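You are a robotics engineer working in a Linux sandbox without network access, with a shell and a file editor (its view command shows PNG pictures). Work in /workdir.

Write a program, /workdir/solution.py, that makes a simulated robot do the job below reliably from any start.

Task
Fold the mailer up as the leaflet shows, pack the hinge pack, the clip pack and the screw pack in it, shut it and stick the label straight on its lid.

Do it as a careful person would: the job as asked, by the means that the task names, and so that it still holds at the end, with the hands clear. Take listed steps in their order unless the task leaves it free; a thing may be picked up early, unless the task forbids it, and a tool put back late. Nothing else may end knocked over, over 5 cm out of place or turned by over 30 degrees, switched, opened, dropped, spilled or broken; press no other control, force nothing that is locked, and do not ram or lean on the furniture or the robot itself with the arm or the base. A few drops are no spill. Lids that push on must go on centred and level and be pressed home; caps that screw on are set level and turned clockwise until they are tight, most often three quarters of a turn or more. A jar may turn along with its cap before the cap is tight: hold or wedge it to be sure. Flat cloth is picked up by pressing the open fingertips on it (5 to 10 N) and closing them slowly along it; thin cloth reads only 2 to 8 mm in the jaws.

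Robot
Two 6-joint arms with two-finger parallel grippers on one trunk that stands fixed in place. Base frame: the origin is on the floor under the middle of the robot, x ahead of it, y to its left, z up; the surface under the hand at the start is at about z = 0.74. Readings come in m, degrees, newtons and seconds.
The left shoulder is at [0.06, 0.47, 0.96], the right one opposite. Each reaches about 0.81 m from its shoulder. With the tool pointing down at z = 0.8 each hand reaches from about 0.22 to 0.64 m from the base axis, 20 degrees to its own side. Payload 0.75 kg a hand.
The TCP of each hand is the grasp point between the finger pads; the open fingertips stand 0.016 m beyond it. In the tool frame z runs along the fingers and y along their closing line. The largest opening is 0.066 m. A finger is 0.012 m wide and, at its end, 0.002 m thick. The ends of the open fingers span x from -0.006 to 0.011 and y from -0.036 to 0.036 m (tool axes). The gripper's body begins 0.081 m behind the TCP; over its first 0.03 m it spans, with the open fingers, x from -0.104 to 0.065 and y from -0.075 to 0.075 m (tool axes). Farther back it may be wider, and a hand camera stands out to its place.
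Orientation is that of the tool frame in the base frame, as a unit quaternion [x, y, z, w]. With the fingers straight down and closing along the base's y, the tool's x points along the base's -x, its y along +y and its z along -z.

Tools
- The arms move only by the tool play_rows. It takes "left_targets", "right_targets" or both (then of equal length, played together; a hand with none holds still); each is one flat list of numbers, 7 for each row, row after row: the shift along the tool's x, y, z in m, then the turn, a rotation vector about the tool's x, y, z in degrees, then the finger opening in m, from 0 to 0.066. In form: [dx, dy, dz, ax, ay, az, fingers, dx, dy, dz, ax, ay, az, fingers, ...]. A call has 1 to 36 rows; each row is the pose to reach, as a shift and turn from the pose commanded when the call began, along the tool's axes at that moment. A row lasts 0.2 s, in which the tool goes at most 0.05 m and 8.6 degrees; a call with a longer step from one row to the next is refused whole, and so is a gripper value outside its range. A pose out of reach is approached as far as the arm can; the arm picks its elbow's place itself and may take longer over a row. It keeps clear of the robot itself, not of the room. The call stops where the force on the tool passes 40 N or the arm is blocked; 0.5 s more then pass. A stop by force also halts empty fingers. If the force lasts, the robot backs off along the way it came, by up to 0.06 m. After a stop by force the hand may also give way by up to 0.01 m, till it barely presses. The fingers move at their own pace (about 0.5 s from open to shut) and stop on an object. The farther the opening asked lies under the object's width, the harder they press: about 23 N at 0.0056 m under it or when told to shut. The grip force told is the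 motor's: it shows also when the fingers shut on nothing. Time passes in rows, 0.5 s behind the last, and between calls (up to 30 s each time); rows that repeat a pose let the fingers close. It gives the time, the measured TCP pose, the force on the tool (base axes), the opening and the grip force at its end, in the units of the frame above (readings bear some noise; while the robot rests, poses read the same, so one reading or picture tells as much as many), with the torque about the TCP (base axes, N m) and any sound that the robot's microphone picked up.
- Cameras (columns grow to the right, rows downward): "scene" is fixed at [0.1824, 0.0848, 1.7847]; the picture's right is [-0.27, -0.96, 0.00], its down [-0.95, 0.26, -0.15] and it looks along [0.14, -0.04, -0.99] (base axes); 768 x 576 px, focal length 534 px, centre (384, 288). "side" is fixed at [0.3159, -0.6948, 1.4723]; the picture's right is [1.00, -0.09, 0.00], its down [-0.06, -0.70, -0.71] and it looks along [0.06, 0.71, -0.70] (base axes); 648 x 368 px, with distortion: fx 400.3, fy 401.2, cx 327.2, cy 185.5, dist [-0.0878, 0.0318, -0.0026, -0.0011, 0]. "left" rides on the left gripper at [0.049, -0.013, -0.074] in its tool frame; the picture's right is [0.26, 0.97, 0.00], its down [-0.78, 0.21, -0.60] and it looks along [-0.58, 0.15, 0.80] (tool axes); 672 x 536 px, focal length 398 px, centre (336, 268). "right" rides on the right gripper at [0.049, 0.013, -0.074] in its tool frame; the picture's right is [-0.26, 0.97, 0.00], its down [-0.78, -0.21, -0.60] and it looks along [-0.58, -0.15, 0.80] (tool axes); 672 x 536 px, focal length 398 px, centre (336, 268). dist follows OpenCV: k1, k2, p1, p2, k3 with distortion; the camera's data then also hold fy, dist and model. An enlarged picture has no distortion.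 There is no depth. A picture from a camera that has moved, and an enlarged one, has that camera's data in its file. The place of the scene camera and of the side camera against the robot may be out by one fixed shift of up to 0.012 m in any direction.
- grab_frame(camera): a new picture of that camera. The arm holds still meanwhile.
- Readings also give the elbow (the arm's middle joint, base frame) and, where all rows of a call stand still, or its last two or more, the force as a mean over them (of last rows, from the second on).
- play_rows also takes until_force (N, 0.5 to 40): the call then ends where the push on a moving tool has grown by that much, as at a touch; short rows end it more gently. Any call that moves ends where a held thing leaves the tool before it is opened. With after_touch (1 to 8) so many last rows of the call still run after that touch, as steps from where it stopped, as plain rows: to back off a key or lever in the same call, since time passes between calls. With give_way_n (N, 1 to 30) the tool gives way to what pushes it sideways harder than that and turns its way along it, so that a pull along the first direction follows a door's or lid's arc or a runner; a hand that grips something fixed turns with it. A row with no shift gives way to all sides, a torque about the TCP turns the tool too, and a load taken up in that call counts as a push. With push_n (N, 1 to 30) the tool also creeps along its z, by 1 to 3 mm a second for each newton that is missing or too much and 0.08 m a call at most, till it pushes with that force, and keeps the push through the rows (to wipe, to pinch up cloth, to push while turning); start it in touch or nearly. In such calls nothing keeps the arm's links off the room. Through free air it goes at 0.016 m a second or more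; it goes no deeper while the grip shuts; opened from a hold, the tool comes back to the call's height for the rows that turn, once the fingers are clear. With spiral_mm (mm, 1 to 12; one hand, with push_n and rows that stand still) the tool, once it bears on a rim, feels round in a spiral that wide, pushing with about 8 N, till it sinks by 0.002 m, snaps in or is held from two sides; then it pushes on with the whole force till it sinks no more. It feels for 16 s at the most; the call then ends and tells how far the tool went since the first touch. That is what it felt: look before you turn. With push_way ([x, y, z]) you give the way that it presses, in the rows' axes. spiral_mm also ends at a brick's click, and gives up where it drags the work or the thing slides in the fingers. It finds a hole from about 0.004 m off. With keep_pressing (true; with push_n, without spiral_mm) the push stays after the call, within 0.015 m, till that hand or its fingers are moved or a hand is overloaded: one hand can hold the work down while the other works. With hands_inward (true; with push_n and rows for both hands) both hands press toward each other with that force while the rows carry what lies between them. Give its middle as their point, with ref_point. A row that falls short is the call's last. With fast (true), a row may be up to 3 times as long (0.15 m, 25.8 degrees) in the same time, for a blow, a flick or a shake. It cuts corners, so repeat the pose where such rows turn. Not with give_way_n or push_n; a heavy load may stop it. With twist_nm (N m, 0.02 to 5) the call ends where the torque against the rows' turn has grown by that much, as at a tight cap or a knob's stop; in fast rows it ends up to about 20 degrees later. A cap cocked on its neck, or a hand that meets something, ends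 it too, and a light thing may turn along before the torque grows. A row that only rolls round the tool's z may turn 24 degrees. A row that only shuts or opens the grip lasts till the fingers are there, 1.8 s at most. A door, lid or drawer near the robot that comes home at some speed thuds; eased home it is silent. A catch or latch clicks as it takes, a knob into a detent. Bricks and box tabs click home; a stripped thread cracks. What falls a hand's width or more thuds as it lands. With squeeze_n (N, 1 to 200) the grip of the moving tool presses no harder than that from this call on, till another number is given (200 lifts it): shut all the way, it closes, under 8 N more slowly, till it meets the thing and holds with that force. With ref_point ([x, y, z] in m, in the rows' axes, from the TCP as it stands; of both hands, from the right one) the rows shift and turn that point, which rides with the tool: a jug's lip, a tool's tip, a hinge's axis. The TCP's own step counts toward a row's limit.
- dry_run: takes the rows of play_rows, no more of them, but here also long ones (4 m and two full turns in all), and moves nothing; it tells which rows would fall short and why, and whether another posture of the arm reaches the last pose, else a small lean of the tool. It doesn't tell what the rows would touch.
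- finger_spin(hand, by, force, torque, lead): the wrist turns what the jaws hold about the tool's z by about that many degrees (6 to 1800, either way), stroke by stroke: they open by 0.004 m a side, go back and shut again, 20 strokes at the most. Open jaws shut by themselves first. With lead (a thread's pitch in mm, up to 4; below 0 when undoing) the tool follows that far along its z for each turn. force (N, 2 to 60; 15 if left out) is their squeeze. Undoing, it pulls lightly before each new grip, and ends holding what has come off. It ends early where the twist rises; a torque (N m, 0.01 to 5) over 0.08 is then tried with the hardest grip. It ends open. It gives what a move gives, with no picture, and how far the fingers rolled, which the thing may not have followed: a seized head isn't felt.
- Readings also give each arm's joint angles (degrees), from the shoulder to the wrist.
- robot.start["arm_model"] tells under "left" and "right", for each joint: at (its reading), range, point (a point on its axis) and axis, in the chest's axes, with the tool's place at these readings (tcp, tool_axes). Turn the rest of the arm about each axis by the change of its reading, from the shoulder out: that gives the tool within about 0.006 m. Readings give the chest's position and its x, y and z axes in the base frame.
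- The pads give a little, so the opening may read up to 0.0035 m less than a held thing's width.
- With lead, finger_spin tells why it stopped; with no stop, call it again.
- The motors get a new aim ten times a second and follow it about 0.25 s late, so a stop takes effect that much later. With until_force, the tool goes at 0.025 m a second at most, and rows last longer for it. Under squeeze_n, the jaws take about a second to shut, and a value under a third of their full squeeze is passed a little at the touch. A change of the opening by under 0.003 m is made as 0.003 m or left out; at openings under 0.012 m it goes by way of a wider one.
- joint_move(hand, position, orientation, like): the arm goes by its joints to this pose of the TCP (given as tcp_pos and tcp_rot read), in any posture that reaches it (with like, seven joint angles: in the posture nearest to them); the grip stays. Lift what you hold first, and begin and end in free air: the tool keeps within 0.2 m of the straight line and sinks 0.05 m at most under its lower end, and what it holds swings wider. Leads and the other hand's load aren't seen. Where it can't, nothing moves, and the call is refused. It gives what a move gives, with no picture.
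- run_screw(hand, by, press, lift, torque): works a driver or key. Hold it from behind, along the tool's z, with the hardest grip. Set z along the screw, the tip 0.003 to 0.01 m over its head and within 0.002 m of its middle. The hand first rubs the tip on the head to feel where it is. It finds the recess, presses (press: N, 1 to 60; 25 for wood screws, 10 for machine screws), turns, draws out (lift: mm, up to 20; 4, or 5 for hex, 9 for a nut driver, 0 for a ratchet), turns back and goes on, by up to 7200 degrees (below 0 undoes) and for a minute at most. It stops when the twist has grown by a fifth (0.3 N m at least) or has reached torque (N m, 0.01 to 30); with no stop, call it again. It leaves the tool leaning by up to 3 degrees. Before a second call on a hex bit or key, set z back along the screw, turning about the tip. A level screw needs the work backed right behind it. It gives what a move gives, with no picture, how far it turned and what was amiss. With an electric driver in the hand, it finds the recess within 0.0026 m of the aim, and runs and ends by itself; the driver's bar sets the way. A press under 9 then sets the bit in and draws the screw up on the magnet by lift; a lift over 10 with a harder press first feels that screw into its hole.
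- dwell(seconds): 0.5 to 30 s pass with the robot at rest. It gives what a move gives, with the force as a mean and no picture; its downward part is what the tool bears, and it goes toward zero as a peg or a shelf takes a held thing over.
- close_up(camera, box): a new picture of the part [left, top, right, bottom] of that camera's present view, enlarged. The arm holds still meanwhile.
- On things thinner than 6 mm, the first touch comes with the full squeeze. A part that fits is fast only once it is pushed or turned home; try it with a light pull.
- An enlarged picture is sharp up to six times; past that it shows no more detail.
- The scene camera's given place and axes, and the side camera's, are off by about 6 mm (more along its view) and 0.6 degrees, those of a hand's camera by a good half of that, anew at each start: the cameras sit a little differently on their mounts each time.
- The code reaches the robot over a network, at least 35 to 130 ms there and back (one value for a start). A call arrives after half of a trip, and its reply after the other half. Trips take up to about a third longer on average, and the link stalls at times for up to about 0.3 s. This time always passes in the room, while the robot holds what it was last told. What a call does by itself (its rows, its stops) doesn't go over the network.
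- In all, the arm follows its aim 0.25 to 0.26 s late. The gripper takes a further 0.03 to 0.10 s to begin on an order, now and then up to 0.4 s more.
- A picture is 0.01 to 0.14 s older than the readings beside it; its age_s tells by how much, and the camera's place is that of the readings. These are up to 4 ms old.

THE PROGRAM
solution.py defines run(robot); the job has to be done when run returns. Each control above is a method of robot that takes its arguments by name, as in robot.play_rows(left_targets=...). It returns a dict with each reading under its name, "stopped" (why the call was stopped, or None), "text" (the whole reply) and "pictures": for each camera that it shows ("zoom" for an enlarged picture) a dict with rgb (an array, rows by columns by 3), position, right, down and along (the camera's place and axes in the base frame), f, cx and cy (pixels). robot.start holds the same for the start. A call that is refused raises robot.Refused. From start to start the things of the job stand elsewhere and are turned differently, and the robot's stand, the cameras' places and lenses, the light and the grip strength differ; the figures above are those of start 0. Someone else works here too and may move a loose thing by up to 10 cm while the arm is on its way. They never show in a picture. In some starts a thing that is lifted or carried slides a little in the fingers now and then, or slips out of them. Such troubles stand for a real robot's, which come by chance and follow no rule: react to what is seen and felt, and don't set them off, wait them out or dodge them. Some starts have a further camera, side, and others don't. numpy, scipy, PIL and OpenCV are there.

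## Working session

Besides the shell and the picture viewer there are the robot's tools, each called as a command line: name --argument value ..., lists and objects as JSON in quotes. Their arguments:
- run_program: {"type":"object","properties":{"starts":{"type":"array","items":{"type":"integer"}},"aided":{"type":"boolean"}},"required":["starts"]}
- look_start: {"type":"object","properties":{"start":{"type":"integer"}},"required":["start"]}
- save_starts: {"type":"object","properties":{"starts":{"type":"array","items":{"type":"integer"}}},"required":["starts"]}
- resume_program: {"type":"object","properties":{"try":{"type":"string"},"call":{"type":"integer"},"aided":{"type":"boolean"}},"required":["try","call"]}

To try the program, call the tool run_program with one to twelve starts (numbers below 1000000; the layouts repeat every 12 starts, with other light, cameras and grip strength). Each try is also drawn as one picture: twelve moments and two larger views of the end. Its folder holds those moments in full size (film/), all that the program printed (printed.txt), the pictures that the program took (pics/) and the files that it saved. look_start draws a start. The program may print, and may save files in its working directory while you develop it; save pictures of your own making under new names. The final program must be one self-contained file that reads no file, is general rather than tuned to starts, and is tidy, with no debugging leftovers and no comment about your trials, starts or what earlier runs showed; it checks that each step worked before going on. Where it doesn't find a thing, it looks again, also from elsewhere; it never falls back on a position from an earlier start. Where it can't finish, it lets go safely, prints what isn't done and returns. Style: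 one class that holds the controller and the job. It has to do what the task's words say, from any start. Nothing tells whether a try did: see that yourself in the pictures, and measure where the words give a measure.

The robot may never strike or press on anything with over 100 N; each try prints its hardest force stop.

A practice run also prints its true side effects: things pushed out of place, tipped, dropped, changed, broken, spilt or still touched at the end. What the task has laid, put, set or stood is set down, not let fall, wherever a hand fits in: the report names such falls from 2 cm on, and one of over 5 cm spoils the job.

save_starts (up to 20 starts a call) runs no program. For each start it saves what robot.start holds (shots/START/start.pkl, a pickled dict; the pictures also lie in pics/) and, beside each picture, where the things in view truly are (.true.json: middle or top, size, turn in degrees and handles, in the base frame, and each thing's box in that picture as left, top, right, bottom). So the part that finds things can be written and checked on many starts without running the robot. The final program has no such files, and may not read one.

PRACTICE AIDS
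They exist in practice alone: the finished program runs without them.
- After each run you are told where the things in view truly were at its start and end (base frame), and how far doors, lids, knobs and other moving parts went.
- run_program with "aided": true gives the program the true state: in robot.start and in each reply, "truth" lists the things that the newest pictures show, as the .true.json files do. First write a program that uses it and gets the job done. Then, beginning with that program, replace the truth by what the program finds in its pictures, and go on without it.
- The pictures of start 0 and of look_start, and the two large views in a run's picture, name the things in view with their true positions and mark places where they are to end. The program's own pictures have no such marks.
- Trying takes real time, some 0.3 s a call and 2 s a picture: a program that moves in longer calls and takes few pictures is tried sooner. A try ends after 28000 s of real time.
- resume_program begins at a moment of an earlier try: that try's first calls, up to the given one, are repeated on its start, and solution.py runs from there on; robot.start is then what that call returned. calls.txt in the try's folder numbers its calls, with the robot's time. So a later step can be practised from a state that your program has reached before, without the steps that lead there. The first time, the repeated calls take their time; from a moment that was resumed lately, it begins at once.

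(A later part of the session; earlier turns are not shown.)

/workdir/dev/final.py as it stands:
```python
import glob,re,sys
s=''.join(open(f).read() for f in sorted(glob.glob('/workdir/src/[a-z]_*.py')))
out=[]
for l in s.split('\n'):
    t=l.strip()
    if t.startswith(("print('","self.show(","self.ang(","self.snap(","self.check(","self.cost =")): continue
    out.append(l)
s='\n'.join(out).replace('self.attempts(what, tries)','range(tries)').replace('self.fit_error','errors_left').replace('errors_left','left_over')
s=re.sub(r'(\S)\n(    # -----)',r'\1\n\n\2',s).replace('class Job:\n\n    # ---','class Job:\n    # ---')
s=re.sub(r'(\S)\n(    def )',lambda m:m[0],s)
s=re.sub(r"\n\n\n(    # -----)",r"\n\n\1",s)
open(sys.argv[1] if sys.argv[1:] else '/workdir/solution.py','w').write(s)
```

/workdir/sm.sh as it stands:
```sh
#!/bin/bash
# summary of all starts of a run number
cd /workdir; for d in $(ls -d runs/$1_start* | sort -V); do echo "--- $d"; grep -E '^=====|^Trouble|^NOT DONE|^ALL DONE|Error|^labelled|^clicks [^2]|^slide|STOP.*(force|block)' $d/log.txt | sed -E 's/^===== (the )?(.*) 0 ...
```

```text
truly, at the start (base frame, m): mailer middle [0.425, -0.042, 0.741], turned 75.0 degrees; hinge pack middle [0.348, 0.477, 0.748], turned 92.0 degrees; mailer inside top [0.421, -0.041, 0.743], turned 75.0 degrees; clip pack middle [0.49, 0.266, 0.748], turned -87.0 degrees; screw pack middle [0.505, 0.356, 0.748], turned -62.0 degrees; label middle [0.528, -0.341, 0.815], turned -76.0 degrees; mailer back wall middle [0.346, -0.021, 0.741], turned to -0.0 degrees (shut 90.0, open 0.0); mailer left back ear middle [0.317, -0.136, 0.741], turned to 0.0 degrees (shut 90.0, open 0.0); mailer lid middle [0.269, 0.0, 0.741], turned to -0.0 degrees (shut 90.0, open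 0.0); mailer left outer wall middle [0.393, -0.164, 0.741], turned to -0.0 degrees (shut 90.0, open 0.0); mailer left lid wing middle [0.241, -0.104, 0.741], turned to 0.0 degrees (shut 90.0, open 0.0); mailer left wall top middle [0.385, -0.194, 0.741], turned to 0.0 degrees (shut 90.0, open 0.0); mailer left inner wall middle [0.377, -0.223, 0.741], turned to 0.0 degrees (shut 90.0, open 0.0); mailer front wall middle [0.504, -0.063, 0.741], turned to 0.0 degrees (shut 90.0, open 0.0); mailer left front ear middle [0.472, -0.177, 0.741], turned to -0.0 degrees (shut 90.0, open 0.0); mailer right back ear middle [0.378, 0.093, 0.741], turned to 0.0 degrees (shut 90.0, open 0.0)
truly, at the end (base frame, m): mailer middle [0.389, 0.044, 0.741], turned -87.0 degrees; hinge pack middle [0.399, -0.002, 0.751], turned 3.0 degrees; mailer inside top [0.393, 0.044, 0.743], turned -87.0 degrees; clip pack middle [0.392, 0.095, 0.751], turned -178.0 degrees; screw pack middle [0.396, 0.047, 0.751], turned -177.0 degrees; label middle [0.388, 0.023, 0.796], turned -87.0 degrees; mailer left wall top middle [0.385, 0.139, 0.796], turned to 92.7 degrees (shut 90.0, open 0.0); label feeder middle [0.567, -0.331, 0.777], turned -76.0 degrees; mailer left front ear middle [0.354, 0.138, 0.768], turned to 89.5 degrees (shut 90.0, open 0.0); mailer left outer wall middle [0.385, 0.143, 0.769], turned to 89.5 degrees (shut 90.0, open 0.0); mailer left inner wall middle [0.385, 0.136, 0.769], turned to 86.6 degrees (shut 90.0, open 0.0); mailer left lid wing middle [0.386, 0.13, 0.774], turned to 93.6 degrees (shut 90.0, open 0.0); mailer left back ear middle [0.415, 0.141, 0.767], turned to 89.5 degrees (shut 90.0, open 0.0); mailer right wall top middle [0.394, -0.051, 0.796], turned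 to 94.3 degrees (shut 90.0, open 0.0); mailer right front ear middle [0.363, -0.052, 0.768], turned to 89.5 degrees (shut 90.0, open 0.0); mailer lid middle [0.39, 0.044, 0.794], turned to 91.4 degrees (shut 90.0, open 0.0)
truly, parts that move: mailer back wall turns from 90 (shut) to 0 (open) degrees: -0 at the start, -0 to 145.5 on the way, 91.1 at the end; mailer left back ear turns from 90 (shut) to 0 (open) degrees: 0 at the start, -21.5 to 143.2 on the way, 89.5 at the end; mailer lid turns from 90 (shut) to 0 (open) degrees: -0 at the start, -6.5 to 91.5 on the way, 91.4 at the end; mailer left outer wall turns from 90 (shut) to 0 (open) degrees: -0 at the start, -0 to 93.6 on the way, 89.5 at the end; mailer left lid wing turns from 90 (shut) to 0 (open) degrees: 0 at the start, -0.5 to 167.7 on the way, 93.6 at the end; mailer left wall top turns from 90 (shut) to 0 (open) degrees: 0 at the start, 0 to 97.9 on the way, 92.7 at the end; mailer left inner wall turns from 90 (shut) to 0 (open) degrees: 0 at the start, -0.1 to 109.1 on the way, 86.6 at the end; mailer front wall turns from 90 (shut) to 0 (open) degrees: 0 at the start, 0 to 150.2 on the way, 89.3 at the end

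start 234: the program ran to its end; ended at 1516 s after 869 calls; force stops 1, the hardest at 40 N; side effects: none; picture: runs/148_start234/film.png
truly, at the start (base frame, m): mailer middle [0.508, 0.097, 0.741], turned 86.0 degrees; hinge pack middle [0.343, 0.304, 0.748], turned 1.0 degrees; mailer inside top [0.504, 0.098, 0.743], turned 86.0 degrees; clip pack middle [0.611, 0.439, 0.748], turned -79.0 degrees; screw pack middle [0.447, 0.422, 0.748], turned -105.0 degrees; label middle [0.46, -0.365, 0.815], turned -56.0 degrees; mailer left lid wing middle [0.339, 0.001, 0.741], turned to 0.0 degrees (shut 90.0, open 0.0); mailer left back ear middle [0.42, -0.016, 0.741], turned to 0.0 degrees (shut 90.0, open 0.0); mailer left wall top middle [0.498, -0.059, 0.741], turned to 0.0 degrees (shut 90.0, open 0.0); mailer right inner wall middle [0.52, 0.284, 0.741], turned to 0.0 degrees (shut 90.0, open 0.0); mailer left inner wall middle [0.496, -0.089, 0.741], turned to 0.0 degrees (shut 90.0, open 0.0); mailer left outer wall middle [0.5, -0.028, 0.741], turned to -0.0 degrees (shut 90.0, open 0.0); mailer lid middle [0.347, 0.108, 0.741], turned to -0.0 degrees (shut 90.0, open 0.0); mailer right wall top middle [0.518, 0.254, 0.741], turned to 0.0 degrees (shut 90.0, open 0.0); mailer right back ear middle [0.436, 0.221, 0.741], turned to 0.0 degrees (shut 90.0, open 0.0); mailer back wall middle [0.426, 0.103, 0.741], turned to -0.0 degrees (shut 90.0, open 0.0)
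truly, at the end (base frame, m): mailer middle [0.388, 0.037, 0.741], turned -89.0 degrees; hinge pack middle [0.395, -0.009, 0.751], turned -178.0 degrees; mailer inside top [0.392, 0.037, 0.743], turned -89.0 degrees; clip pack middle [0.389, 0.089, 0.751], turned -179.0 degrees; screw pack middle [0.393, 0.043, 0.751], turned -178.0 degrees; label middle [0.385, 0.016, 0.796], turned -89.0 degrees; label feeder middle [0.493, -0.343, 0.777], turned -56.0 degrees; mailer left wall top middle [0.386, 0.132, 0.796], turned to 93.4 degrees (shut 90.0, open 0.0); mailer left front ear middle [0.356, 0.131, 0.768], turned to 89.5 degrees (shut 90.0, open 0.0); mailer left outer wall middle [0.386, 0.135, 0.769], turned to 89.5 degrees (shut 90.0, open 0.0); mailer left inner wall middle [0.387, 0.128, 0.769], turned to 85.8 degrees (shut 90.0, open 0.0); mailer left lid wing middle [0.387, 0.122, 0.774], turned to 92.9 degrees (shut 90.0, open 0.0); mailer left back ear middle [0.416, 0.132, 0.767], turned to 89.5 degrees (shut 90.0, open 0.0); mailer right wall top middle [0.39, -0.059, 0.796], turned to 94.1 degrees (shut 90.0, open 0.0); mailer right front ear middle [0.359, -0.059, 0.768], turned to 89.5 degrees (shut 90.0, open 0.0); mailer right outer wall middle [0.39, -0.062, 0.769], turned to 89.5 degrees (shut 90.0, open 0.0)
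truly, parts that move: mailer left lid wing turns from 90 (shut) to 0 (open) degrees: 0 at the start, -0.4 to 165.1 on the way, 92.9 at the end; mailer left back ear turns from 90 (shut) to 0 (open) degrees: 0 at the start, -50.4 to 139.6 on the way, 89.5 at the end; mailer left wall top turns from 90 (shut) to 0 (open) degrees: 0 at the start, 0 to 98.9 on the way, 93.4 at the end; mailer right inner wall turns from 90 (shut) to 0 (open) degrees: 0 at the start, 0 to 109.4 on the way, 85.2 at the end; mailer left inner wall turns from 90 (shut) to 0 (open) degrees: 0 at the start, -0.9 to 109.1 on the way, 85.8 at the end; mailer left outer wall turns from 90 (shut) to 0 (open) degrees: -0 at the start, -0 to 93.3 on the way, 89.5 at the end; mailer lid turns from 90 (shut) to 0 (open) degrees: -0 at the start, -4.2 to 91.5 on the way, 91.4 at the end; mailer right wall top turns from 90 (shut) to 0 (open) degrees: 0 at the start, -0.7 to 98.5 on the way, 94.1 at the end

start 235: the program ran to its end; ended at 1273 s after 722 calls; force stops 0; side effects: none; picture: runs/148_start235/film.png
truly, at the start (base frame, m): mailer middle [0.354, -0.072, 0.741], turned -92.0 degrees; hinge pack middle [0.525, 0.358, 0.748], turned 7.0 degrees; mailer inside top [0.358, -0.073, 0.743], turned -92.0 degrees; clip pack middle [0.441, 0.27, 0.748], turned 37.0 degrees; screw pack middle [0.287, 0.274, 0.748], turned -92.0 degrees; label middle [0.457, -0.408, 0.815], turned -115.0 degrees; mailer left inner wall middle [0.361, 0.115, 0.741], turned to 0.0 degrees (shut 90.0, open 0.0); mailer left wall top middle [0.36, 0.084, 0.741], turned to 0.0 degrees (shut 90.0, open 0.0); mailer left outer wall middle [0.359, 0.053, 0.741], turned to -0.0 degrees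 (shut 90.0, open 0.0); mailer left front ear middle [0.278, 0.049, 0.741], turned to -0.0 degrees (shut 90.0, open 0.0); mailer left back ear middle [0.438, 0.043, 0.741], turned to 0.0 degrees (shut 90.0, open 0.0); mailer right outer wall middle [0.349, -0.198, 0.741], turned to -0.0 degrees (shut 90.0, open 0.0); mailer right front ear middle [0.27, -0.188, 0.741], turned to -0.0 degrees (shut 90.0, open 0.0); mailer right wall top middle [0.348, -0.229, 0.741], turned to 0.0 degrees (shut 90.0, open 0.0); mailer front wall middle [0.273, -0.07, 0.741], turned to 0.0 degrees (shut 90.0, open 0.0); mailer right inner wall middle [0.347, -0.26, 0.741], turned to 0.0 degrees (shut 90.0, open 0.0)
truly, at the end (base frame, m): mailer middle [0.387, 0.041, 0.741], turned -88.0 degrees; hinge pack middle [0.394, -0.006, 0.751], turned 3.0 degrees; mailer inside top [0.391, 0.042, 0.743], turned -88.0 degrees; clip pack middle [0.389, 0.095, 0.751], turned 1.0 degrees; screw pack middle [0.392, 0.045, 0.751], turned -178.0 degrees; label middle [0.387, 0.021, 0.796], turned -88.0 degrees; label feeder middle [0.494, -0.426, 0.777], turned -115.0 degrees; mailer left wall top middle [0.383, 0.137, 0.796], turned to 93.1 degrees (shut 90.0, open 0.0); mailer left front ear middle [0.353, 0.135, 0.768], turned to 89.5 degrees (shut 90.0, open 0.0); mailer left outer wall middle [0.383, 0.14, 0.769], turned to 89.5 degrees (shut 90.0, open 0.0); mailer left inner wall middle [0.383, 0.133, 0.769], turned to 86.2 degrees (shut 90.0, open 0.0); mailer left lid wing middle [0.384, 0.126, 0.774], turned to 97.1 degrees (shut 90.0, open 0.0); mailer left back ear middle [0.413, 0.138, 0.767], turned to 89.5 degrees (shut 90.0, open 0.0); mailer right wall top middle [0.391, -0.054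, 0.796], turned to 93.9 degrees (shut 90.0, open 0.0); mailer right front ear middle [0.36, -0.055, 0.768], turned to 89.5 degrees (shut 90.0, open 0.0); mailer lid middle [0.387, 0.041, 0.794], turned to 91.4 degrees (shut 90.0, open 0.0)
truly, parts that move: mailer left inner wall turns from 90 (shut) to 0 (open) degrees: 0 at the start, 0 to 109.2 on the way, 86.2 at the end; mailer left wall top turns from 90 (shut) to 0 (open) degrees: 0 at the start, 0 to 98.8 on the way, 93.1 at the end; mailer left outer wall turns from 90 (shut) to 0 (open) degrees: -0 at the start, -0 to 93.8 on the way, 89.5 at the end; mailer left front ear turns from 90 (shut) to 0 (open) degrees: -0 at the start, -61.9 to 151.3 on the way, 89.5 at the end; mailer left back ear turns from 90 (shut) to 0 (open) degrees: 0 at the start, -41.9 to 143.6 on the way, 89.5 at the end; mailer right outer wall turns from 90 (shut) to 0 (open) degrees: -0 at the start, -0 to 90.6 on the way, 89.5 at the end; mailer right front ear turns from 90 (shut) to 0 (open) degrees: -0 at the start, -61.9 to 155 on the way, 89.5 at the end; mailer right wall top turns from 90 (shut) to 0 (open) degrees: 0 at the start, -1.4 to 99 on the way, 93.9 at the end

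start 236: the program ran to its end; ended at 1309 s after 753 calls; force stops 0; side effects: none; picture: runs/148_start236/film.png
truly, at the start (base frame, m): mailer middle [0.362, 0.045, 0.741], turned -106.0 degrees; hinge pack middle [0.403, 0.446, 0.748], turned 23.0 degrees; mailer inside top [0.365, 0.044, 0.743], turned -106.0 degrees; clip pack middle [0.505, 0.281, 0.748], turned -174.0 degrees; screw pack middle [0.555, 0.214, 0.748], turned 92.0 degrees; label middle [0.396, -0.329, 0.815], turned -90.0 degrees; mailer right outer wall middle [0.328, -0.076, 0.741], turned to -0.0 degrees (shut 90.0, open 0.0); mailer right wall top middle [0.32, -0.106, 0.741], turned to 0.0 degrees (shut 90.0, open 0.0); mailer right back ear middle [0.407, -0.09, 0.741], turned to 0.0 degrees (shut 90.0, open 0.0); mailer right inner wall middle [0.311, -0.135, 0.741], turned to 0.0 degrees (shut 90.0, open 0.0); mailer right front ear middle [0.253, -0.047, 0.741], turned to -0.0 degrees (shut 90.0, open 0.0); mailer back wall middle [0.44, 0.024, 0.741], turned to -0.0 degrees (shut 90.0, open 0.0); mailer front wall middle [0.283, 0.067, 0.741], turned to 0.0 degrees (shut 90.0, open 0.0); mailer right lid wing middle [0.489, -0.101, 0.741], turned to 0.0 degrees (shut 90.0, open 0.0); mailer left inner wall middle [0.412, 0.226, 0.741], turned to 0.0 degrees (shut 90.0, open 0.0); mailer left wall top middle [0.404, 0.197, 0.741], turned to 0.0 degrees (shut 90.0, open 0.0)
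truly, at the end (base frame, m): mailer middle [0.387, 0.044, 0.741], turned -87.0 degrees; hinge pack middle [0.398, -0.002, 0.751], turned -175.0 degrees; mailer inside top [0.391, 0.044, 0.743], turned -87.0 degrees; clip pack middle [0.391, 0.099, 0.751], turned -178.0 degrees; screw pack middle [0.392, 0.049, 0.751], turned 4.0 degrees; label middle [0.387, 0.023, 0.796], turned -87.0 degrees; label feeder middle [0.436, -0.329, 0.777], turned -90.0 degrees; mailer left wall top middle [0.382, 0.139, 0.796], turned to 93.5 degrees (shut 90.0, open 0.0); mailer left front ear middle [0.351, 0.137, 0.768], turned to 89.5 degrees (shut 90.0, open 0.0); mailer left outer wall middle [0.382, 0.142, 0.769], turned to 89.5 degrees (shut 90.0, open 0.0); mailer left inner wall middle [0.382, 0.135, 0.769], turned to 85.8 degrees (shut 90.0, open 0.0); mailer left lid wing middle [0.383, 0.129, 0.774], turned to 95.1 degrees (shut 90.0, open 0.0); mailer left back ear middle [0.412, 0.141, 0.767], turned to 89.5 degrees (shut 90.0, open 0.0); mailer right wall top middle [0.392, -0.051, 0.796], turned to 94.3 degrees (shut 90.0, open 0.0); mailer right front ear middle [0.362, -0.053, 0.768], turned to 89.5 degrees (shut 90.0, open 0.0); mailer right outer wall middle [0.393, -0.054, 0.769], turned to 89.5 degrees (shut 90.0, open 0.0)
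truly, parts that move: mailer right outer wall turns from 90 (shut) to 0 (open) degrees: -0 at the start, -0 to 90.5 on the way, 89.5 at the end; mailer right wall top turns from 90 (shut) to 0 (open) degrees: 0 at the start, -0.9 to 99 on the way, 94.3 at the end; mailer right back ear turns from 90 (shut) to 0 (open) degrees: 0 at the start, -35.3 to 150.4 on the way, 89.5 at the end; mailer right inner wall turns from 90 (shut) to 0 (open) degrees: 0 at the start, 0 to 109.3 on the way, 85 at the end; mailer right front ear turns from 90 (shut) to 0 (open) degrees: -0 at the start, -57.4 to 164 on the way, 89.5 at the end; mailer back wall turns from 90 (shut) to 0 (open) degrees: -0 at the start, -0 to 146.3 on the way, 91 at the end; mailer front wall turns from 90 (shut) to 0 (open) degrees: 0 at the start, 0 to 154.4 on the way, 89.4 at the end; mailer right lid wing turns from 90 (shut) to 0 (open) degrees: 0 at the start, -1.3 to 172 on the way, 102.6 at the end

start 237: the program ran to its end; ended at 1240 s after 733 calls; force stops 0; side effects: none; picture: runs/148_start237/film.png
truly, at the start (base frame, m): mailer middle [0.315, -0.093, 0.741], turned -113.0 degrees; hinge pack middle [0.574, 0.249, 0.748], turned 100.0 degrees; mailer inside top [0.319, -0.094, 0.743], turned -113.0 degrees; clip pack middle [0.352, 0.274, 0.748], turned 154.0 degrees; screw pack middle [0.238, 0.281, 0.748], turned -44.0 degrees; label middle [0.536, -0.411, 0.815], turned -113.0 degrees; mailer back wall middle [0.39, -0.125, 0.741], turned to -0.0 degrees (shut 90.0, open 0.0); mailer right outer wall middle [0.266, -0.208, 0.741], turned to -0.0 degrees (shut 90.0, open 0.0); mailer right back ear middle [0.342, -0.233, 0.741], turned to 0.0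 degrees (shut 90.0, open 0.0); mailer front wall middle [0.241, -0.061, 0.741], turned to 0.0 degrees (shut 90.0, open 0.0); mailer right wall top middle [0.254, -0.237, 0.741], turned to 0.0 degrees (shut 90.0, open 0.0); mailer right front ear middle [0.195, -0.17, 0.741], turned to -0.0 degrees (shut 90.0, open 0.0); mailer left inner wall middle [0.389, 0.08, 0.741], turned to 0.0 degrees (shut 90.0, open 0.0); mailer left wall top middle [0.377, 0.052, 0.741], turned to 0.0 degrees (shut 90.0, open 0.0); mailer left front ear middle [0.288, 0.048, 0.741], turned to -0.0 degrees (shut 90.0, open 0.0); mailer lid middle [0.464, -0.156, 0.741], turned to -0.0 degrees (shut 90.0, open 0.0)
truly, at the end (base frame, m): mailer middle [0.392, 0.035, 0.741], turned -86.0 degrees; hinge pack middle [0.403, -0.013, 0.751], turned 4.0 degrees; mailer inside top [0.396, 0.035, 0.743], turned -86.0 degrees; clip pack middle [0.395, 0.088, 0.751], turned 3.0 degrees; screw pack middle [0.399, 0.04, 0.751], turned -176.0 degrees; label middle [0.393, 0.017, 0.796], turned -86.0 degrees; mailer left wall top middle [0.385, 0.13, 0.796], turned to 92.5 degrees (shut 90.0, open 0.0); label feeder middle [0.573, -0.427, 0.777], turned -113.0 degrees; mailer left front ear middle [0.355, 0.128, 0.768], turned to 89.5 degrees (shut 90.0, open 0.0); mailer left outer wall middle [0.385, 0.133, 0.769], turned to 89.5 degrees (shut 90.0, open 0.0); mailer left inner wall middle [0.386, 0.126, 0.769], turned to 86.7 degrees (shut 90.0, open 0.0); mailer left lid wing middle [0.387, 0.119, 0.774], turned to 99.1 degrees (shut 90.0, open 0.0); mailer left back ear middle [0.415, 0.132, 0.767], turned to 89.5 degrees (shut 90.0, open 0.0); mailer right wall top middle [0.399, -0.06, 0.796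], turned to 94.6 degrees (shut 90.0, open 0.0); mailer right front ear middle [0.368, -0.062, 0.768], turned to 89.5 degrees (shut 90.0, open 0.0); mailer right outer wall middle [0.399, -0.063, 0.769], turned to 89.5 degrees (shut 90.0, open 0.0)
truly, parts that move: mailer back wall turns from 90 (shut) to 0 (open) degrees: -0 at the start, -0 to 144.8 on the way, 91.1 at the end; mailer right outer wall turns from 90 (shut) to 0 (open) degrees: -0 at the start, -0 to 90.5 on the way, 89.5 at the end; mailer right back ear turns from 90 (shut) to 0 (open) degrees: 0 at the start, -19.8 to 153.7 on the way, 89.5 at the end; mailer front wall turns from 90 (shut) to 0 (open) degrees: 0 at the start, 0 to 151.5 on the way, 89.4 at the end; mailer right wall top turns from 90 (shut) to 0 (open) degrees: 0 at the start, -1.3 to 99 on the way, 94.6 at the end; mailer right front ear turns from 90 (shut) to 0 (open) degrees: -0 at the start, -47 to 160.8 on the way, 89.5 at the end; mailer left inner wall turns from 90 (shut) to 0 (open) degrees: 0 at the start, 0 to 109.3 on the way, 86.7 at the end; mailer left wall top turns from 90 (shut) to 0 (open) degrees: 0 at the start, 0 to 96 on the way, 92.5 at the end

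start 238: the program ran to its end; ended at 1532 s after 915 calls; force stops 0; side effects: none; picture: runs/148_start238/film.png
truly, at the start (base frame, m): mailer middle [0.409, -0.11, 0.741], turned 58.0 degrees; hinge pack middle [0.45, 0.251, 0.748], turned -151.0 degrees; mailer inside top [0.406, -0.108, 0.743], turned 58.0 degrees; clip pack middle [0.342, 0.339, 0.748], turned -58.0 degrees; screw pack middle [0.627, 0.353, 0.748], turned -71.0 degrees; label middle [0.432, -0.352, 0.815], turned -99.0 degrees; mailer right lid wing middle [0.327, 0.066, 0.741], turned to 0.0 degrees (shut 90.0, open 0.0); mailer right back ear middle [0.403, 0.033, 0.741], turned to 0.0 degrees (shut 90.0, open 0.0); mailer tuck flap middle [0.207, 0.015, 0.741], turned to -0.0 degrees (shut 90.0, open 0.0); mailer lid middle [0.272, -0.025, 0.741], turned to -0.0 degrees (shut 90.0, open 0.0); mailer left back ear middle [0.278, -0.169, 0.741], turned to 0.0 degrees (shut 90.0, open 0.0); mailer left lid wing middle [0.215, -0.116, 0.741], turned to 0.0 degrees (shut 90.0, open 0.0); mailer right wall top middle [0.491, 0.023, 0.741], turned to 0.0 degrees (shut 90.0, open 0.0); mailer right inner wall middle [0.507, 0.049, 0.741], turned to 0.0 degrees (shut 90.0, open 0.0); mailer right outer wall middle [0.475, -0.003, 0.741], turned to -0.0 degrees (shut 90.0, open 0.0); mailer back wall middle [0.339, -0.067, 0.741], turned to -0.0 degrees (shut 90.0, open 0.0)
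truly, at the end (base frame, m): mailer middle [0.391, 0.039, 0.741], turned -89.0 degrees; hinge pack middle [0.397, -0.006, 0.751], turned -179.0 degrees; clip pack middle [0.397, 0.091, 0.751], turned -179.0 degrees; screw pack middle [0.396, 0.043, 0.751], turned 1.0 degrees; label middle [0.393, 0.018, 0.796], turned -89.0 degrees; label feeder middle [0.472, -0.358, 0.777], turned -99.0 degrees; mailer left wall top middle [0.39, 0.134, 0.796], turned to 94.6 degrees (shut 90.0, open 0.0); mailer left front ear middle [0.359, 0.134, 0.768], turned to 89.5 degrees (shut 90.0, open 0.0); mailer left outer wall middle [0.39, 0.138, 0.769], turned to 89.5 degrees (shut 90.0, open 0.0); mailer left inner wall middle [0.39, 0.13, 0.769], turned to 84.6 degrees (shut 90.0, open 0.0); mailer left lid wing middle [0.391, 0.125, 0.774], turned to 94.1 degrees (shut 90.0, open 0.0); mailer left back ear middle [0.42, 0.134, 0.767], turned to 89.5 degrees (shut 90.0, open 0.0); mailer right wall top middle [0.392, -0.056, 0.796], turned to 93.8 degrees (shut 90.0, open 0.0); mailer right front ear middle [0.361, -0.056, 0.768], turned to 89.5 degrees (shut 90.0, open 0.0); mailer right outer wall middle [0.392, -0.06, 0.769], turned to 89.5 degrees (shut 90.0, open 0.0); mailer lid middle [0.391, 0.039, 0.794], turned to 91.5 degrees (shut 90.0, open 0.0)
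truly, parts that move: mailer right lid wing turns from 90 (shut) to 0 (open) degrees: 0 at the start, -1 to 172 on the way, 102.6 at the end; mailer right back ear turns from 90 (shut) to 0 (open) degrees: 0 at the start, -27.8 to 148.6 on the way, 89.5 at the end; mailer tuck flap turns from 90 (shut) to 0 (open) degrees: -0 at the start, -0 to 115.1 on the way, 88 at the end; mailer lid turns from 90 (shut) to 0 (open) degrees: -0 at the start, -4.3 to 91.5 on the way, 91.5 at the end; mailer left back ear turns from 90 (shut) to 0 (open) degrees: 0 at the start, -27.8 to 147.4 on the way, 89.5 at the end; mailer left lid wing turns from 90 (shut) to 0 (open) degrees: 0 at the start, -5.8 to 168.7 on the way, 94.1 at the end; mailer right wall top turns from 90 (shut) to 0 (open) degrees: 0 at the start, -1.3 to 98.7 on the way, 93.8 at the end; mailer right inner wall turns from 90 (shut) to 0 (open) degrees: 0 at the start, 0 to 109.1 on the way, 85.5 at the end
```

```bash
cd /workdir; ./sm.sh 148 | cut -c1-700; for n in 233 234 238; do grep '^blank' runs/148_start$n/log.txt | sed 's/blank \[ *[0-9.]* *//; s/\. *\]//; s/\.  */,/g' | uniq | tr '\n' ' '; echo; done
```

```text
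--- runs/148_start227
slide clip pack [312.96 276.96 756.64] [320.   330.   756.64] Trouble with making room: the hinge pack has been moved slide hinge pack [490.06 192.01 756.64] [500.   290.   756.64] walls; left end; right end; hinge pack; clip pack; screw pack; tuck flap; left wing; right wing; shutting the lid; label; labelled (array([22.41,  0.96, 56.63]), np.float64(-0.43063595825793755)) 1.0 pressing the label down; ALL DONE 
--- runs/148_start228
slide screw pack [396.88 308.81 756.61] [400.   330.   756.61] raising the lid; front wall; STOP 230 stopped in row 6 (right hand): the force on the tool passed its limit at 40 N (the readings are from after the stop); the commanded pose is n Trouble with the front wall: stopped in row 6 (right hand): the force on the tool passed its limit at 40 N (the readings are from after the stop); the **front wall 1@236; back wall; left end; right end; hinge pack; clip pack; screw pack; tuck flap; left wing; right wing; shutting the lid; label; labelled (array([22.21,  1.24, 56.81]), np.float64(-0.40153886828971963)) 1.0 pressing the label down; ALL DONE 
--- runs/148_start229
slide screw pack [445.06 280.95 756.65] [480.   290.   756.65] walls; left end; right end; hinge pack; clip pack; screw pack; tuck flap; left wing; right wing; shutting the lid; label; labelled (array([18.64,  2.33, 56.61]), np.float64(-0.30694172914232354)) 1.0 pressing the label down; ALL DONE 
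--- runs/148_start230
slide screw pack [389.39 272.58 756.65] [380.   350.   756.65] walls; **back wall 1@288; left end; right end; hinge pack; clip pack; screw pack; tuck flap; left wing; right wing; **right wing 1@700; shutting the lid; label; labelled (array([18.84,  0.24, 56.4 ]), np.float64(-0.447563296686468)) 1.0 pressing the label down; ALL DONE 
--- runs/148_start231
walls; left end; right end; hinge pack; clip pack; screw pack; tuck flap; left wing; right wing; shutting the lid; label; labelled (array([21.05,  2.27, 56.22]), np.float64(-0.2994655348107358)) 1.0 pressing the label down; ALL DONE 
--- runs/148_start232
slide hinge pack [327.19 292.04 756.71] [300.   310.   756.71] slide clip pack [427.15 288.03 756.71] [420.   350.   756.71] walls; left end; right end; hinge pack; clip pack; screw pack; tuck flap; left wing; right wing; shutting the lid; label; labelled (array([19.91,  2.24, 56.6 ]), np.float64(-0.9295789043349885)) 1.0 pressing the label down; ALL DONE 
--- runs/148_start233
slide clip pack [487.07 265.09 756.79] [380.   350.   756.79] walls; left end; right end; hinge pack; clip pack; screw pack; tuck flap; left wing; right wing; shutting the lid; Trouble with shutting the lid: the lid does not go down **shutting the lid 1@707; label; labelled (array([21.85, -1.89, 56.63]), np.float64(-0.25460435103494206)) 1.0 pressing the label down; ALL DONE 
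--- runs/148_start234
slide hinge pack [342.96 304.62 756.58] [340.   330.   756.58] walls; **back wall 1@338; STOP 347 stopped in row 2 (left hand): the force on the tool passed its limit at 40 N (the readings are from after the stop); the commanded pose is no Trouble with the back wall: stopped in row 2 (left hand): the force on the tool passed its limit at 40 N (the readings are from after the stop); the c **back wall 2@353; left end; right end; hinge pack; clip pack; screw pack; tuck flap; left wing; right wing; **right wing 1@746; shutting the lid; label; labelled (array([20.14, -2.58, 56.2 ]), np.float64(0.17545386071068947)) 1.0 pressing the label down; ALL DONE 
--- runs/148_start235
slide clip pack [437.33 271.69 756.65] [420.   350.   756.65] walls; **back wall 1@266; left end; right end; hinge pack; clip pack; screw pack; tuck flap; left wing; right wing; shutting the lid; label; labelled (array([20.85, -0.81, 56.76]), np.float64(-0.30329563171139284)) 1.0 pressing the label down; ALL DONE 
--- runs/148_start236
slide screw pack [562.61 206.22 756.51] [300.   290.   756.51] walls; **back wall 1@268; left end; right end; hinge pack; clip pack; screw pack; tuck flap; left wing; right wing; shutting the lid; label; labelled (array([19.88, -0.28, 56.63]), np.float64(0.11327145777158876)) 1.0 pressing the label down; ALL DONE 
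--- runs/148_start237
slide clip pack [347.57 277.59 756.62] [340.   350.   756.62] slide hinge pack [568.48 253.89 756.62] [540.   290.   756.62] walls; left end; right end; hinge pack; clip pack; screw pack; tuck flap; left wing; right wing; shutting the lid; label; labelled (array([18.51, -0.11, 56.45]), np.float64(0.06589901009397181)) 1.0 pressing the label down; ALL DONE 
--- runs/148_start238
slide hinge pack [445.98 249.61 756.61] [500.   290.   756.61] walls; left ears; Trouble with the left ears: a hand fell short of its way **left ears 1@405; left side wall; left inner wall; right end; hinge pack; clip pack; screw pack; tuck flap; left wing; right wing; shutting the lid; label; labelled (array([21.43,  1.74, 56.19]), np.float64(0.1957224023091726)) 1.0 pressing the label down; ALL DONE 
412,-44,75 388,-84,30 380,-100,354 360,-96,321 364,-40,321 340,-32,282 340,-20,273 
500,76,87 412,-76,36 372,-96,357 352,-92,321 356,-36,321 336,-32,282 340,-24,273 
400,-128,60 404,-60,57 380,-92,18 368,-96,351 352,-92,321 352,-56,291 356,0,291 336,-20,273 
```

View /workdir/runs/148_start234/film.png

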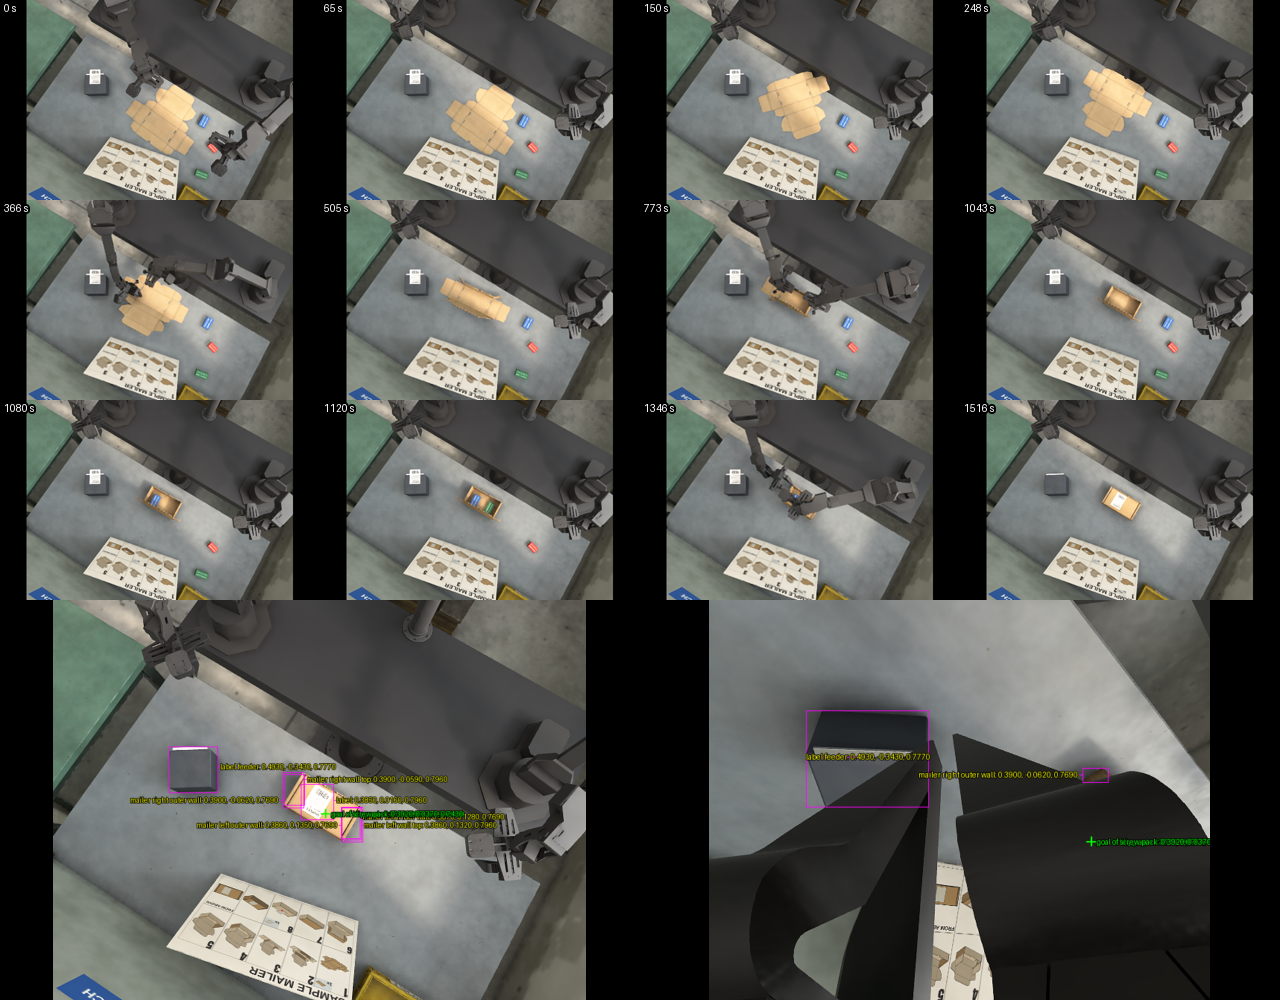

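```bash
cd /workdir; echo 233; awk '/===== shutting the lid 0/,/===== shutting the lid 1/' runs/148_start233/log.txt | cut -c1-175 | tail -22; echo 238; awk '/===== the left ears 0/,/===== the left ears 1/' runs/148_start238/log.txt | cut -c1-175 | tail -14; echo 228; awk '/===== the front wall 0/,/===== the front wall 1/' runs/148_start228/log.txt | cut -c1-175 | tail -12; echo 234;  awk '/===== the back wall 1/,/===== the back wall 2/' runs/148_start234/log.txt | cut -c1-175 | tail -12
```

```text
233
===== shutting the lid 0 691 1153.7
== checkpoint shutting_the_lid0 call 691 t=1153.7
~ 693 t=1157.6 r p=[ 90.3 -31.2  69.2] e=[0.3 0.8 0.2] F=[0. 0. 0.] op=28
~ 694 t=1158.3 r p=[ 89.4 -32.1  69. ] e=[-0.6 -0.1  0. ] F=[0. 0. 0.] op=28
~ 695 t=1160.1 r p=[ 88.5 -35.   59.6] e=[-1.5 -3.  -1.4] F=[ -1.3   0.  -16. ] op=27
~ 697 t=1163.6 l p=[  9.7  37.2 163.3] e=[ 2.6  4.6 14.8] F=[0. 0. 0.] op=66 | r p=[ 88.7 -34.9  59.5] e=[-1.3 -2.9 -1.5] F=[ -1.3   0.  -16. ] op=27
~ 698 t=1165.2 l p=[ 10.2  -0.5 163.1] e=[ 3.2  0.8 16.4] F=[ 0.  -1.3 -0.4] op=66 | r p=[ 88.6 -34.7  59.7] e=[-1.4 -2.7 -1.3] F=[ -1.3   1.  -16. ] op=28
Trouble with shutting the lid: the lid does not go down
~ 699 t=1167.7 l p=[-10.2   6.6 219.8] e=[-1.6  0.   0.5] F=[0. 0. 0.] op=66 | r p=[ 88.4 -35.   59.7] e=[-1.6 -3.  -1.3] F=[ -1.3   0.  -16. ] op=28
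~ 700 t=1171.1 r p=[148.4 -32.2  98.6] e=[-1.  -0.2  1.2] F=[0. 0. 0.] op=38
     fit 0.994 [379.5  43.8] -88.0 front=90 back=91 lid=1
     fit 0.988 [379.   43.7] -88.0 front=90 back=91 lid=0
     fit 0.997 [379.5  43.8] -88.0 front=90 back=91
===== shutting the lid 1 707 1178.7
238
  more -2.5 -0.7
~ 392 t=544.2 l p=[-64.2 -34.4  28.4] e=[ 1.2 -2.5 -0.6] F=[-0.  -0.2 -0. ] op=0 | r p=[ 79.8 -16.4   1.6] e=[ 1.8 -2.4 -1.4] F=[  0.    0.2 -18. ] op=0
  more -2.7 -1.0
~ 393 t=545.1 l p=[-64.5 -32.7  27.8] e=[ 0.9 -0.8 -1.2] F=[-0.2  0.   0. ] op=0 | r p=[ 79.8 -16.5   1.6] e=[ 1.8 -2.5 -1.4] F=[  0.2  -0.  -18. ] op=0
held t=554.7 l p=[-64.6 -31.9  27.7] err=[ 0.8 -0.1 -1.3] rot=[ 0.   0.1 -0.4] op=0.0
~ 395 t=557.3 l p=[-107.9  -18.9   29.4] e=[-0.1  0.1  0.1] F=[0. 0. 0.] op=0 | r p=[ 79.9 -16.7   1.7] e=[ 1.9 -2.7 -1.3] F=[ -0.   0. -18.] op=0
~ 396 t=558.6 l p=[-161.1  -26.4   72.4] e=[-0.8  2.5 -2.1] F=[0. 0. 0.] op=0 | r p=[ 79.9 -16.7   1.7] e=[ 1.9 -2.7 -1.3] F=[ -0.   0. -18.] op=0
~ 398 t=563.0 l p=[-116.7   96.9   23.7] e=[ 1.4 -1.2 -0. ] F=[0. 0. 0.] op=0 | r p=[ 80.  -16.7   1.7] e=[ 2.  -2.7 -1.3] F=[ -0.   0. -18.] op=0
~ 399 t=568.6 l p=[-90.   65.7  33.6] e=[0. 0. 0.] F=[0. 0. 0.] op=0 | r p=[ 82.4 -16.9   1.7] e=[0. 0. 0.] F=[0. 0. 0.] op=0
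Trouble with the left ears: a hand fell short of its way
~ 400 t=571.4 l p=[-115.8   12.7   68.6] e=[ 19.6 -24.6 -11.8] F=[0. 0. 0.] op=10
~ 401 t=574.2 r p=[ 98.4 -35.1  57.3] e=[  3.6 -12.3 -18. ] F=[0. 0. 0.] op=10
     fit 0.99 [366.3 -23.9] -78.6 front=84 back=86 frontEL=88 backEL=29 wingL=21
===== the left ears 1 405 580.1
228
~ 225 t=279.5 l p=[ 59.1 -86.1  14.1] e=[ 2.1 -0.5  1.8] F=[0. 0. 0.] op=66 | r p=[71.4 20.8  3.5] e=[ 0.4 -1.2  0.5] F=[  0.   0. -22.] op=0
~ 226 t=280.9 l p=[ 59.1 -86.4   5.8] e=[ 2.1 -1.8 -0.5] F=[ 0.  0. -4.] op=66 | r p=[71.4 20.8  3.4] e=[ 0.4 -1.2  0.4] F=[  0.   0. -22.] op=0
~ 227 t=282.3 l p=[ 56.7 -75.5   6.6] e=[-0.3  1.1  0.8] F=[ 0.   3.  -1.5] op=66 | r p=[71.6 20.8  3.5] e=[ 0.6 -1.2  0.5] F=[ -0.   -2.4 -22. ] op=0
~ 228 t=283.3 l p=[ 57.  -75.4   6.6] e=[-0.   1.2  0.8] F=[ 0.  3. -5.] op=66 | r p=[71.5 20.8  3.5] e=[ 0.5 -1.2  0.5] F=[ -0.   -2.4 -22. ] op=0
~ 229 t=284.4 l p=[ 58.  -75.5   7.4] e=[1.  1.1 1.6] F=[0.7 6.5 0. ] op=66 | r p=[71.8 20.9  3.7] e=[ 0.8 -1.1  0.7] F=[ -0.5  -5.2 -22. ] op=0
STOP 230 stopped in row 6 (right hand): the force on the tool passed its limit at 40 N (the readings are from after the stop); the commanded pose is now the measured one
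~ 230 t=286.1 l p=[ 58.2 -74.4  15.1] e=[0. 0. 0.] F=[0. 0. 0.] op=66 | r p=[71.6 21.5  3.8] e=[0. 0. 0.] F=[0. 0. 0.] op=0
Trouble with the front wall: stopped in row 6 (right hand): the force on the tool passed its limit at 40 N (the readings are from after the stop); the commanded pose is now th
~ 231 t=288.8 l p=[ 58.8 -90.3  81.6] e=[-0.2  0.1 -6.4] F=[0. 0. 0.] op=66
~ 232 t=291.6 r p=[112.3  21.7  72.4] e=[-2.3  4.2 10.1] F=[0. 0. 0.] op=10
     fit 0.992 [391.3 -20.1] -87.1 front=3 back=45
===== the front wall 1 236 296.2
234
~ 342 t=489.9 l p=[-61.3 -13.6  11.2] e=[0.7 0.4 0.2] F=[0. 0. 0.] op=0 | r p=[ 61.6 -13.1   9.4] e=[-0.4  0.9 -1.6] F=[0. 0. 0.] op=0
~ 343 t=490.8 l p=[-60.3 -14.1  12.9] e=[ 1.7 -0.1  1.9] F=[0. 0. 0.] op=0 | r p=[ 61.4 -12.8  12.1] e=[-0.6  1.2  1.1] F=[0. 0. 0.] op=0
~ 344 t=491.6 l p=[-62.9 -15.3  10.7] e=[-0.9 -1.3 -0.3] F=[0. 0. 0.] op=0 | r p=[ 61.6 -14.1  11.4] e=[-0.4 -0.1  0.4] F=[0. 0. 0.] op=0
~ 345 t=493.0 l p=[-64.  -15.2   2.8] e=[-2.  -1.2 -0.2] F=[  0.   0. -12.] op=0 | r p=[ 64.2 -15.4   2.7] e=[ 2.2 -1.4 -0.3] F=[  0.   0. -12.] op=0
~ 346 t=494.4 l p=[-67.4   6.    2.8] e=[-1.  -9.4 -0.2] F=[ -0.4   3.1 -12. ] op=0 | r p=[61.1 -5.2  2.8] e=[ 5.5  1.  -0.2] F=[ -1.7   2.  -12. ] op=0
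STOP 347 stopped in row 2 (left hand): the force on the tool passed its limit at 40 N (the readings are from after the stop); the commanded pose is now the measured one
~ 347 t=495.4 l p=[-67.8   7.5   3.1] e=[0. 0. 0.] F=[0. 0. 0.] op=0 | r p=[60.6 -4.6  3.2] e=[0. 0. 0.] F=[0. 0. 0.] op=0
Trouble with the back wall: stopped in row 2 (left hand): the force on the tool passed its limit at 40 N (the readings are from after the stop); the commanded pose is now the 
~ 348 t=498.0 l p=[-83.    6.3  84.4] e=[5.6 0.7 9.7] F=[0. 0. 0.] op=10
~ 349 t=500.8 r p=[ 77.1 -12.1  83.1] e=[-2.4  2.3  8.5] F=[0. 0. 0.] op=10
     fit 0.885 [384.4  -8.3] -83.9 front=89 back=79
===== the back wall 2 353 506.6
```

```bash
cd /workdir; cat src/g_shut.py
```

```text
    # ------------------------------------------------------------------ the lid
    def crease_wing(self, h, angle):
        """Pushes a wing over while the other hand, astride the front wall, presses on the floor."""
        holder, stops = OTHER[h], []
        for y, z, pitch in ((-62, 85, 72), (-61, 28, 75), (-65, 13, 86), (-66, 3, 90)):
            place, tool = posed(holder, (0, y, z), 90, pitch, 82)
            stops.append((place, turn("y", 7 * SIDE[holder]) @ tool, 56))
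        self.fly(**{holder: stops[0]})
        self.settle(holder, within=3)
        self.go(holder, *stops[1:3], step=15)
        self.settle(holder, within=1.5)
        self.go(holder, stops[3], (None, None, None, -22 * UP), step=6)
        self.ang('held')
        self.push_over(h, ("wing", SIDE[h]), WING, angle, 14, 7)
        self.go(holder, (None, None, None, 0 * UP), *stops[2::-1], step=15)

    def crease_tuck(self, h, angle):
        """Clamps the tuck flap by its corner and turns it about its crease."""
        def stop(angle, opening, back=0):
            axes, shift, _ = panels({**self.folds, "tuck": angle})["tuck"]
            place, tool = posed(h, (52, 238, 1.5), 208, 0, -90)
            return axes @ (place - back * tool[:, 2]) + shift, axes @ tool, opening

        start, rest = self.folds["tuck"], SET * angle
        self.fly(**{h: stop(start, 36, 60)})
        self.go(h, stop(start, 36), step=20)
        self.settle(h, within=1.5)
        self.go(h, stop(start, 0), (None,), squeeze_n=12)
        self.ang('clamped')
        self.go(h, *[(*stop(a, 0), [0, 0.8, 0]) for a in np.linspace(start, angle, 20)[1:]])
        self.call("dwell", seconds=4)
        self.ang('tuck')
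        self.go(h, *[(*stop(a, 0), 0 * UP) for a in np.linspace(angle, rest, 8)[1:]])
        self.go(h, stop(rest, 26), (None,), stop(rest, 26, 60))
        self.folds["tuck"] = rest

    def shut_stops(self, h, keys):
        stops = []
        for lid, y, pitch, opening, push_y, push_z in keys:
            tool = turn("y", 14 * SIDE[h]) @ pointing(90, pitch, -90 * SIDE[h])
            far = spot({"back": 91, "lid": lid - 1}, "lid", -8 * SIDE[h], y, 0)
            stops.append((far - opening / 2 * tool[:, 1] * np.sign(tool[1, 1]), tool, opening, A([0, push_y, push_z])))
        return stops

    def pinch_stop(self, h, lid, tuck):
        """The stop at which the fingertips hold lid and tuck flap at these angles."""
        folds = {"back": 91, "lid": lid - 1, "tuck": tuck}
        _, y, z = spot(folds, "lid", 0, 176, 0) - spot(folds, "tuck", 0, 254, 0)
        pitch = 92 - np.degrees(np.arctan2(z, y))
        return self.shut_stops(h, [(lid, 176, pitch, min(66, np.hypot(y, z)), -0.2, -0.3 - (lid - 46) / 12)])[0]

    def tuck_in(self, h, most):
        """Tips the lid forward and pinches the tuck flap in, to that angle, as it nears the front wall.

        Till then the other hand holds the mailer by its side wall's top, in front of the wing."""
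        holder, tipped = OTHER[h], self.folds["lid"] > 35
        self.press(16, inward=[-1.3 * SIDE[holder], 0, 0], **{holder: (*posed(holder, (90, -32, 61), 180, 24), 28)})
        self.ang('held')
        stops = self.shut_stops(h, STRADDLE[1:2] if tipped else TIP_LID)
        self.fly(**{h: (stops[0][0] + 55 * UP, *stops[0][1:3])})
        self.go(h, stops[0], step=20)
        for stop in stops[1:]:
            self.go(h, stop, step=8)
            if self.lag(h)[2] > 14:
                raise Trouble("the lid does not go down")
        if not tipped:
            self.call("dwell", seconds=8)
            self.ang('tipped')
        self.go(h, *self.shut_stops(h, STRADDLE[2:] if tipped else STRADDLE), step=12)
        self.ang('rest')
        for tuck in np.linspace(72, most, 8):
            place, tool, opening, push = self.pinch_stop(h, 47, tuck)
            self.go(h, (place, tool, None, push), (place, tool, opening), squeeze_n=20)
        self.ang('pinched')
        self.go(h, self.pinch_stop(h, 54, most), self.pinch_stop(h, 61, most), step=5)
        self.ang('61')
        self.release(holder, up=8)
        self.back_off(holder)
        self.ang('free')
        self.go(h, self.pinch_stop(h, 66, most - 3), self.pinch_stop(h, 70, most - 10), step=5)
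        self.ang('70')

    def shut_lid(self, h, attempt):
        """Gets the tuck flap behind the front wall and presses the lid home."""
        stops = self.shut_stops(h, PRESS_LID)
        if self.folds["lid"] < 68:
            self.tuck_in(h, 128 + 4 * attempt)
        else:
            stops = stops[2:]
            self.fly(**{h: (stops[0][0] + 50 * UP, *stops[0][1:3])})
        self.go(h, *stops, step=5)
        self.call("dwell", seconds=8)
        self.ang('shut')
        self.release(h, up=50)
        self.folds.update(LID_STATES[-1])

    def look_aside(self, panel, y, z, pitch):
        """Measures a crease from the left side, as a view from above does not show how high its panel stands."""
        self.fly(left=(*posed("left", (190, y, z), 180, pitch), 66))
        self.call("dwell", seconds=0.5)
        frame = self.origin, self.yaw
        self.fit(self.hand_view("left"), [panel])
        self.origin, self.yaw = frame
        return self.folds[panel]

    def lid_is_shut(self):
        self.folds.update(LID_STATES[-1])
        self.look_aside("lid", -25, 135, 55)
        self.look()
        return self.folds["lid"] > 82
```

```bash
cd /workdir; python3 dev/final.py; python3 -m py_compile solution.py && cp solution.py tmp/final_149.py; wc -l solution.py; awk 'length>120' solution.py | wc -l; python3 -m pyflakes solution.py 2>&1 | head; grep -n "print(" solution.py; sync
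```

```text
1992 solution.py
0
python3.13: No module named pyflakes
625:            print(f"Trouble with {self.todo}: {trouble}")
1983:            print(f"Not done: {self.todo} and all that follows ({trouble}).")
1988:            print("The mailer is folded, packed, shut and labelled.")
```

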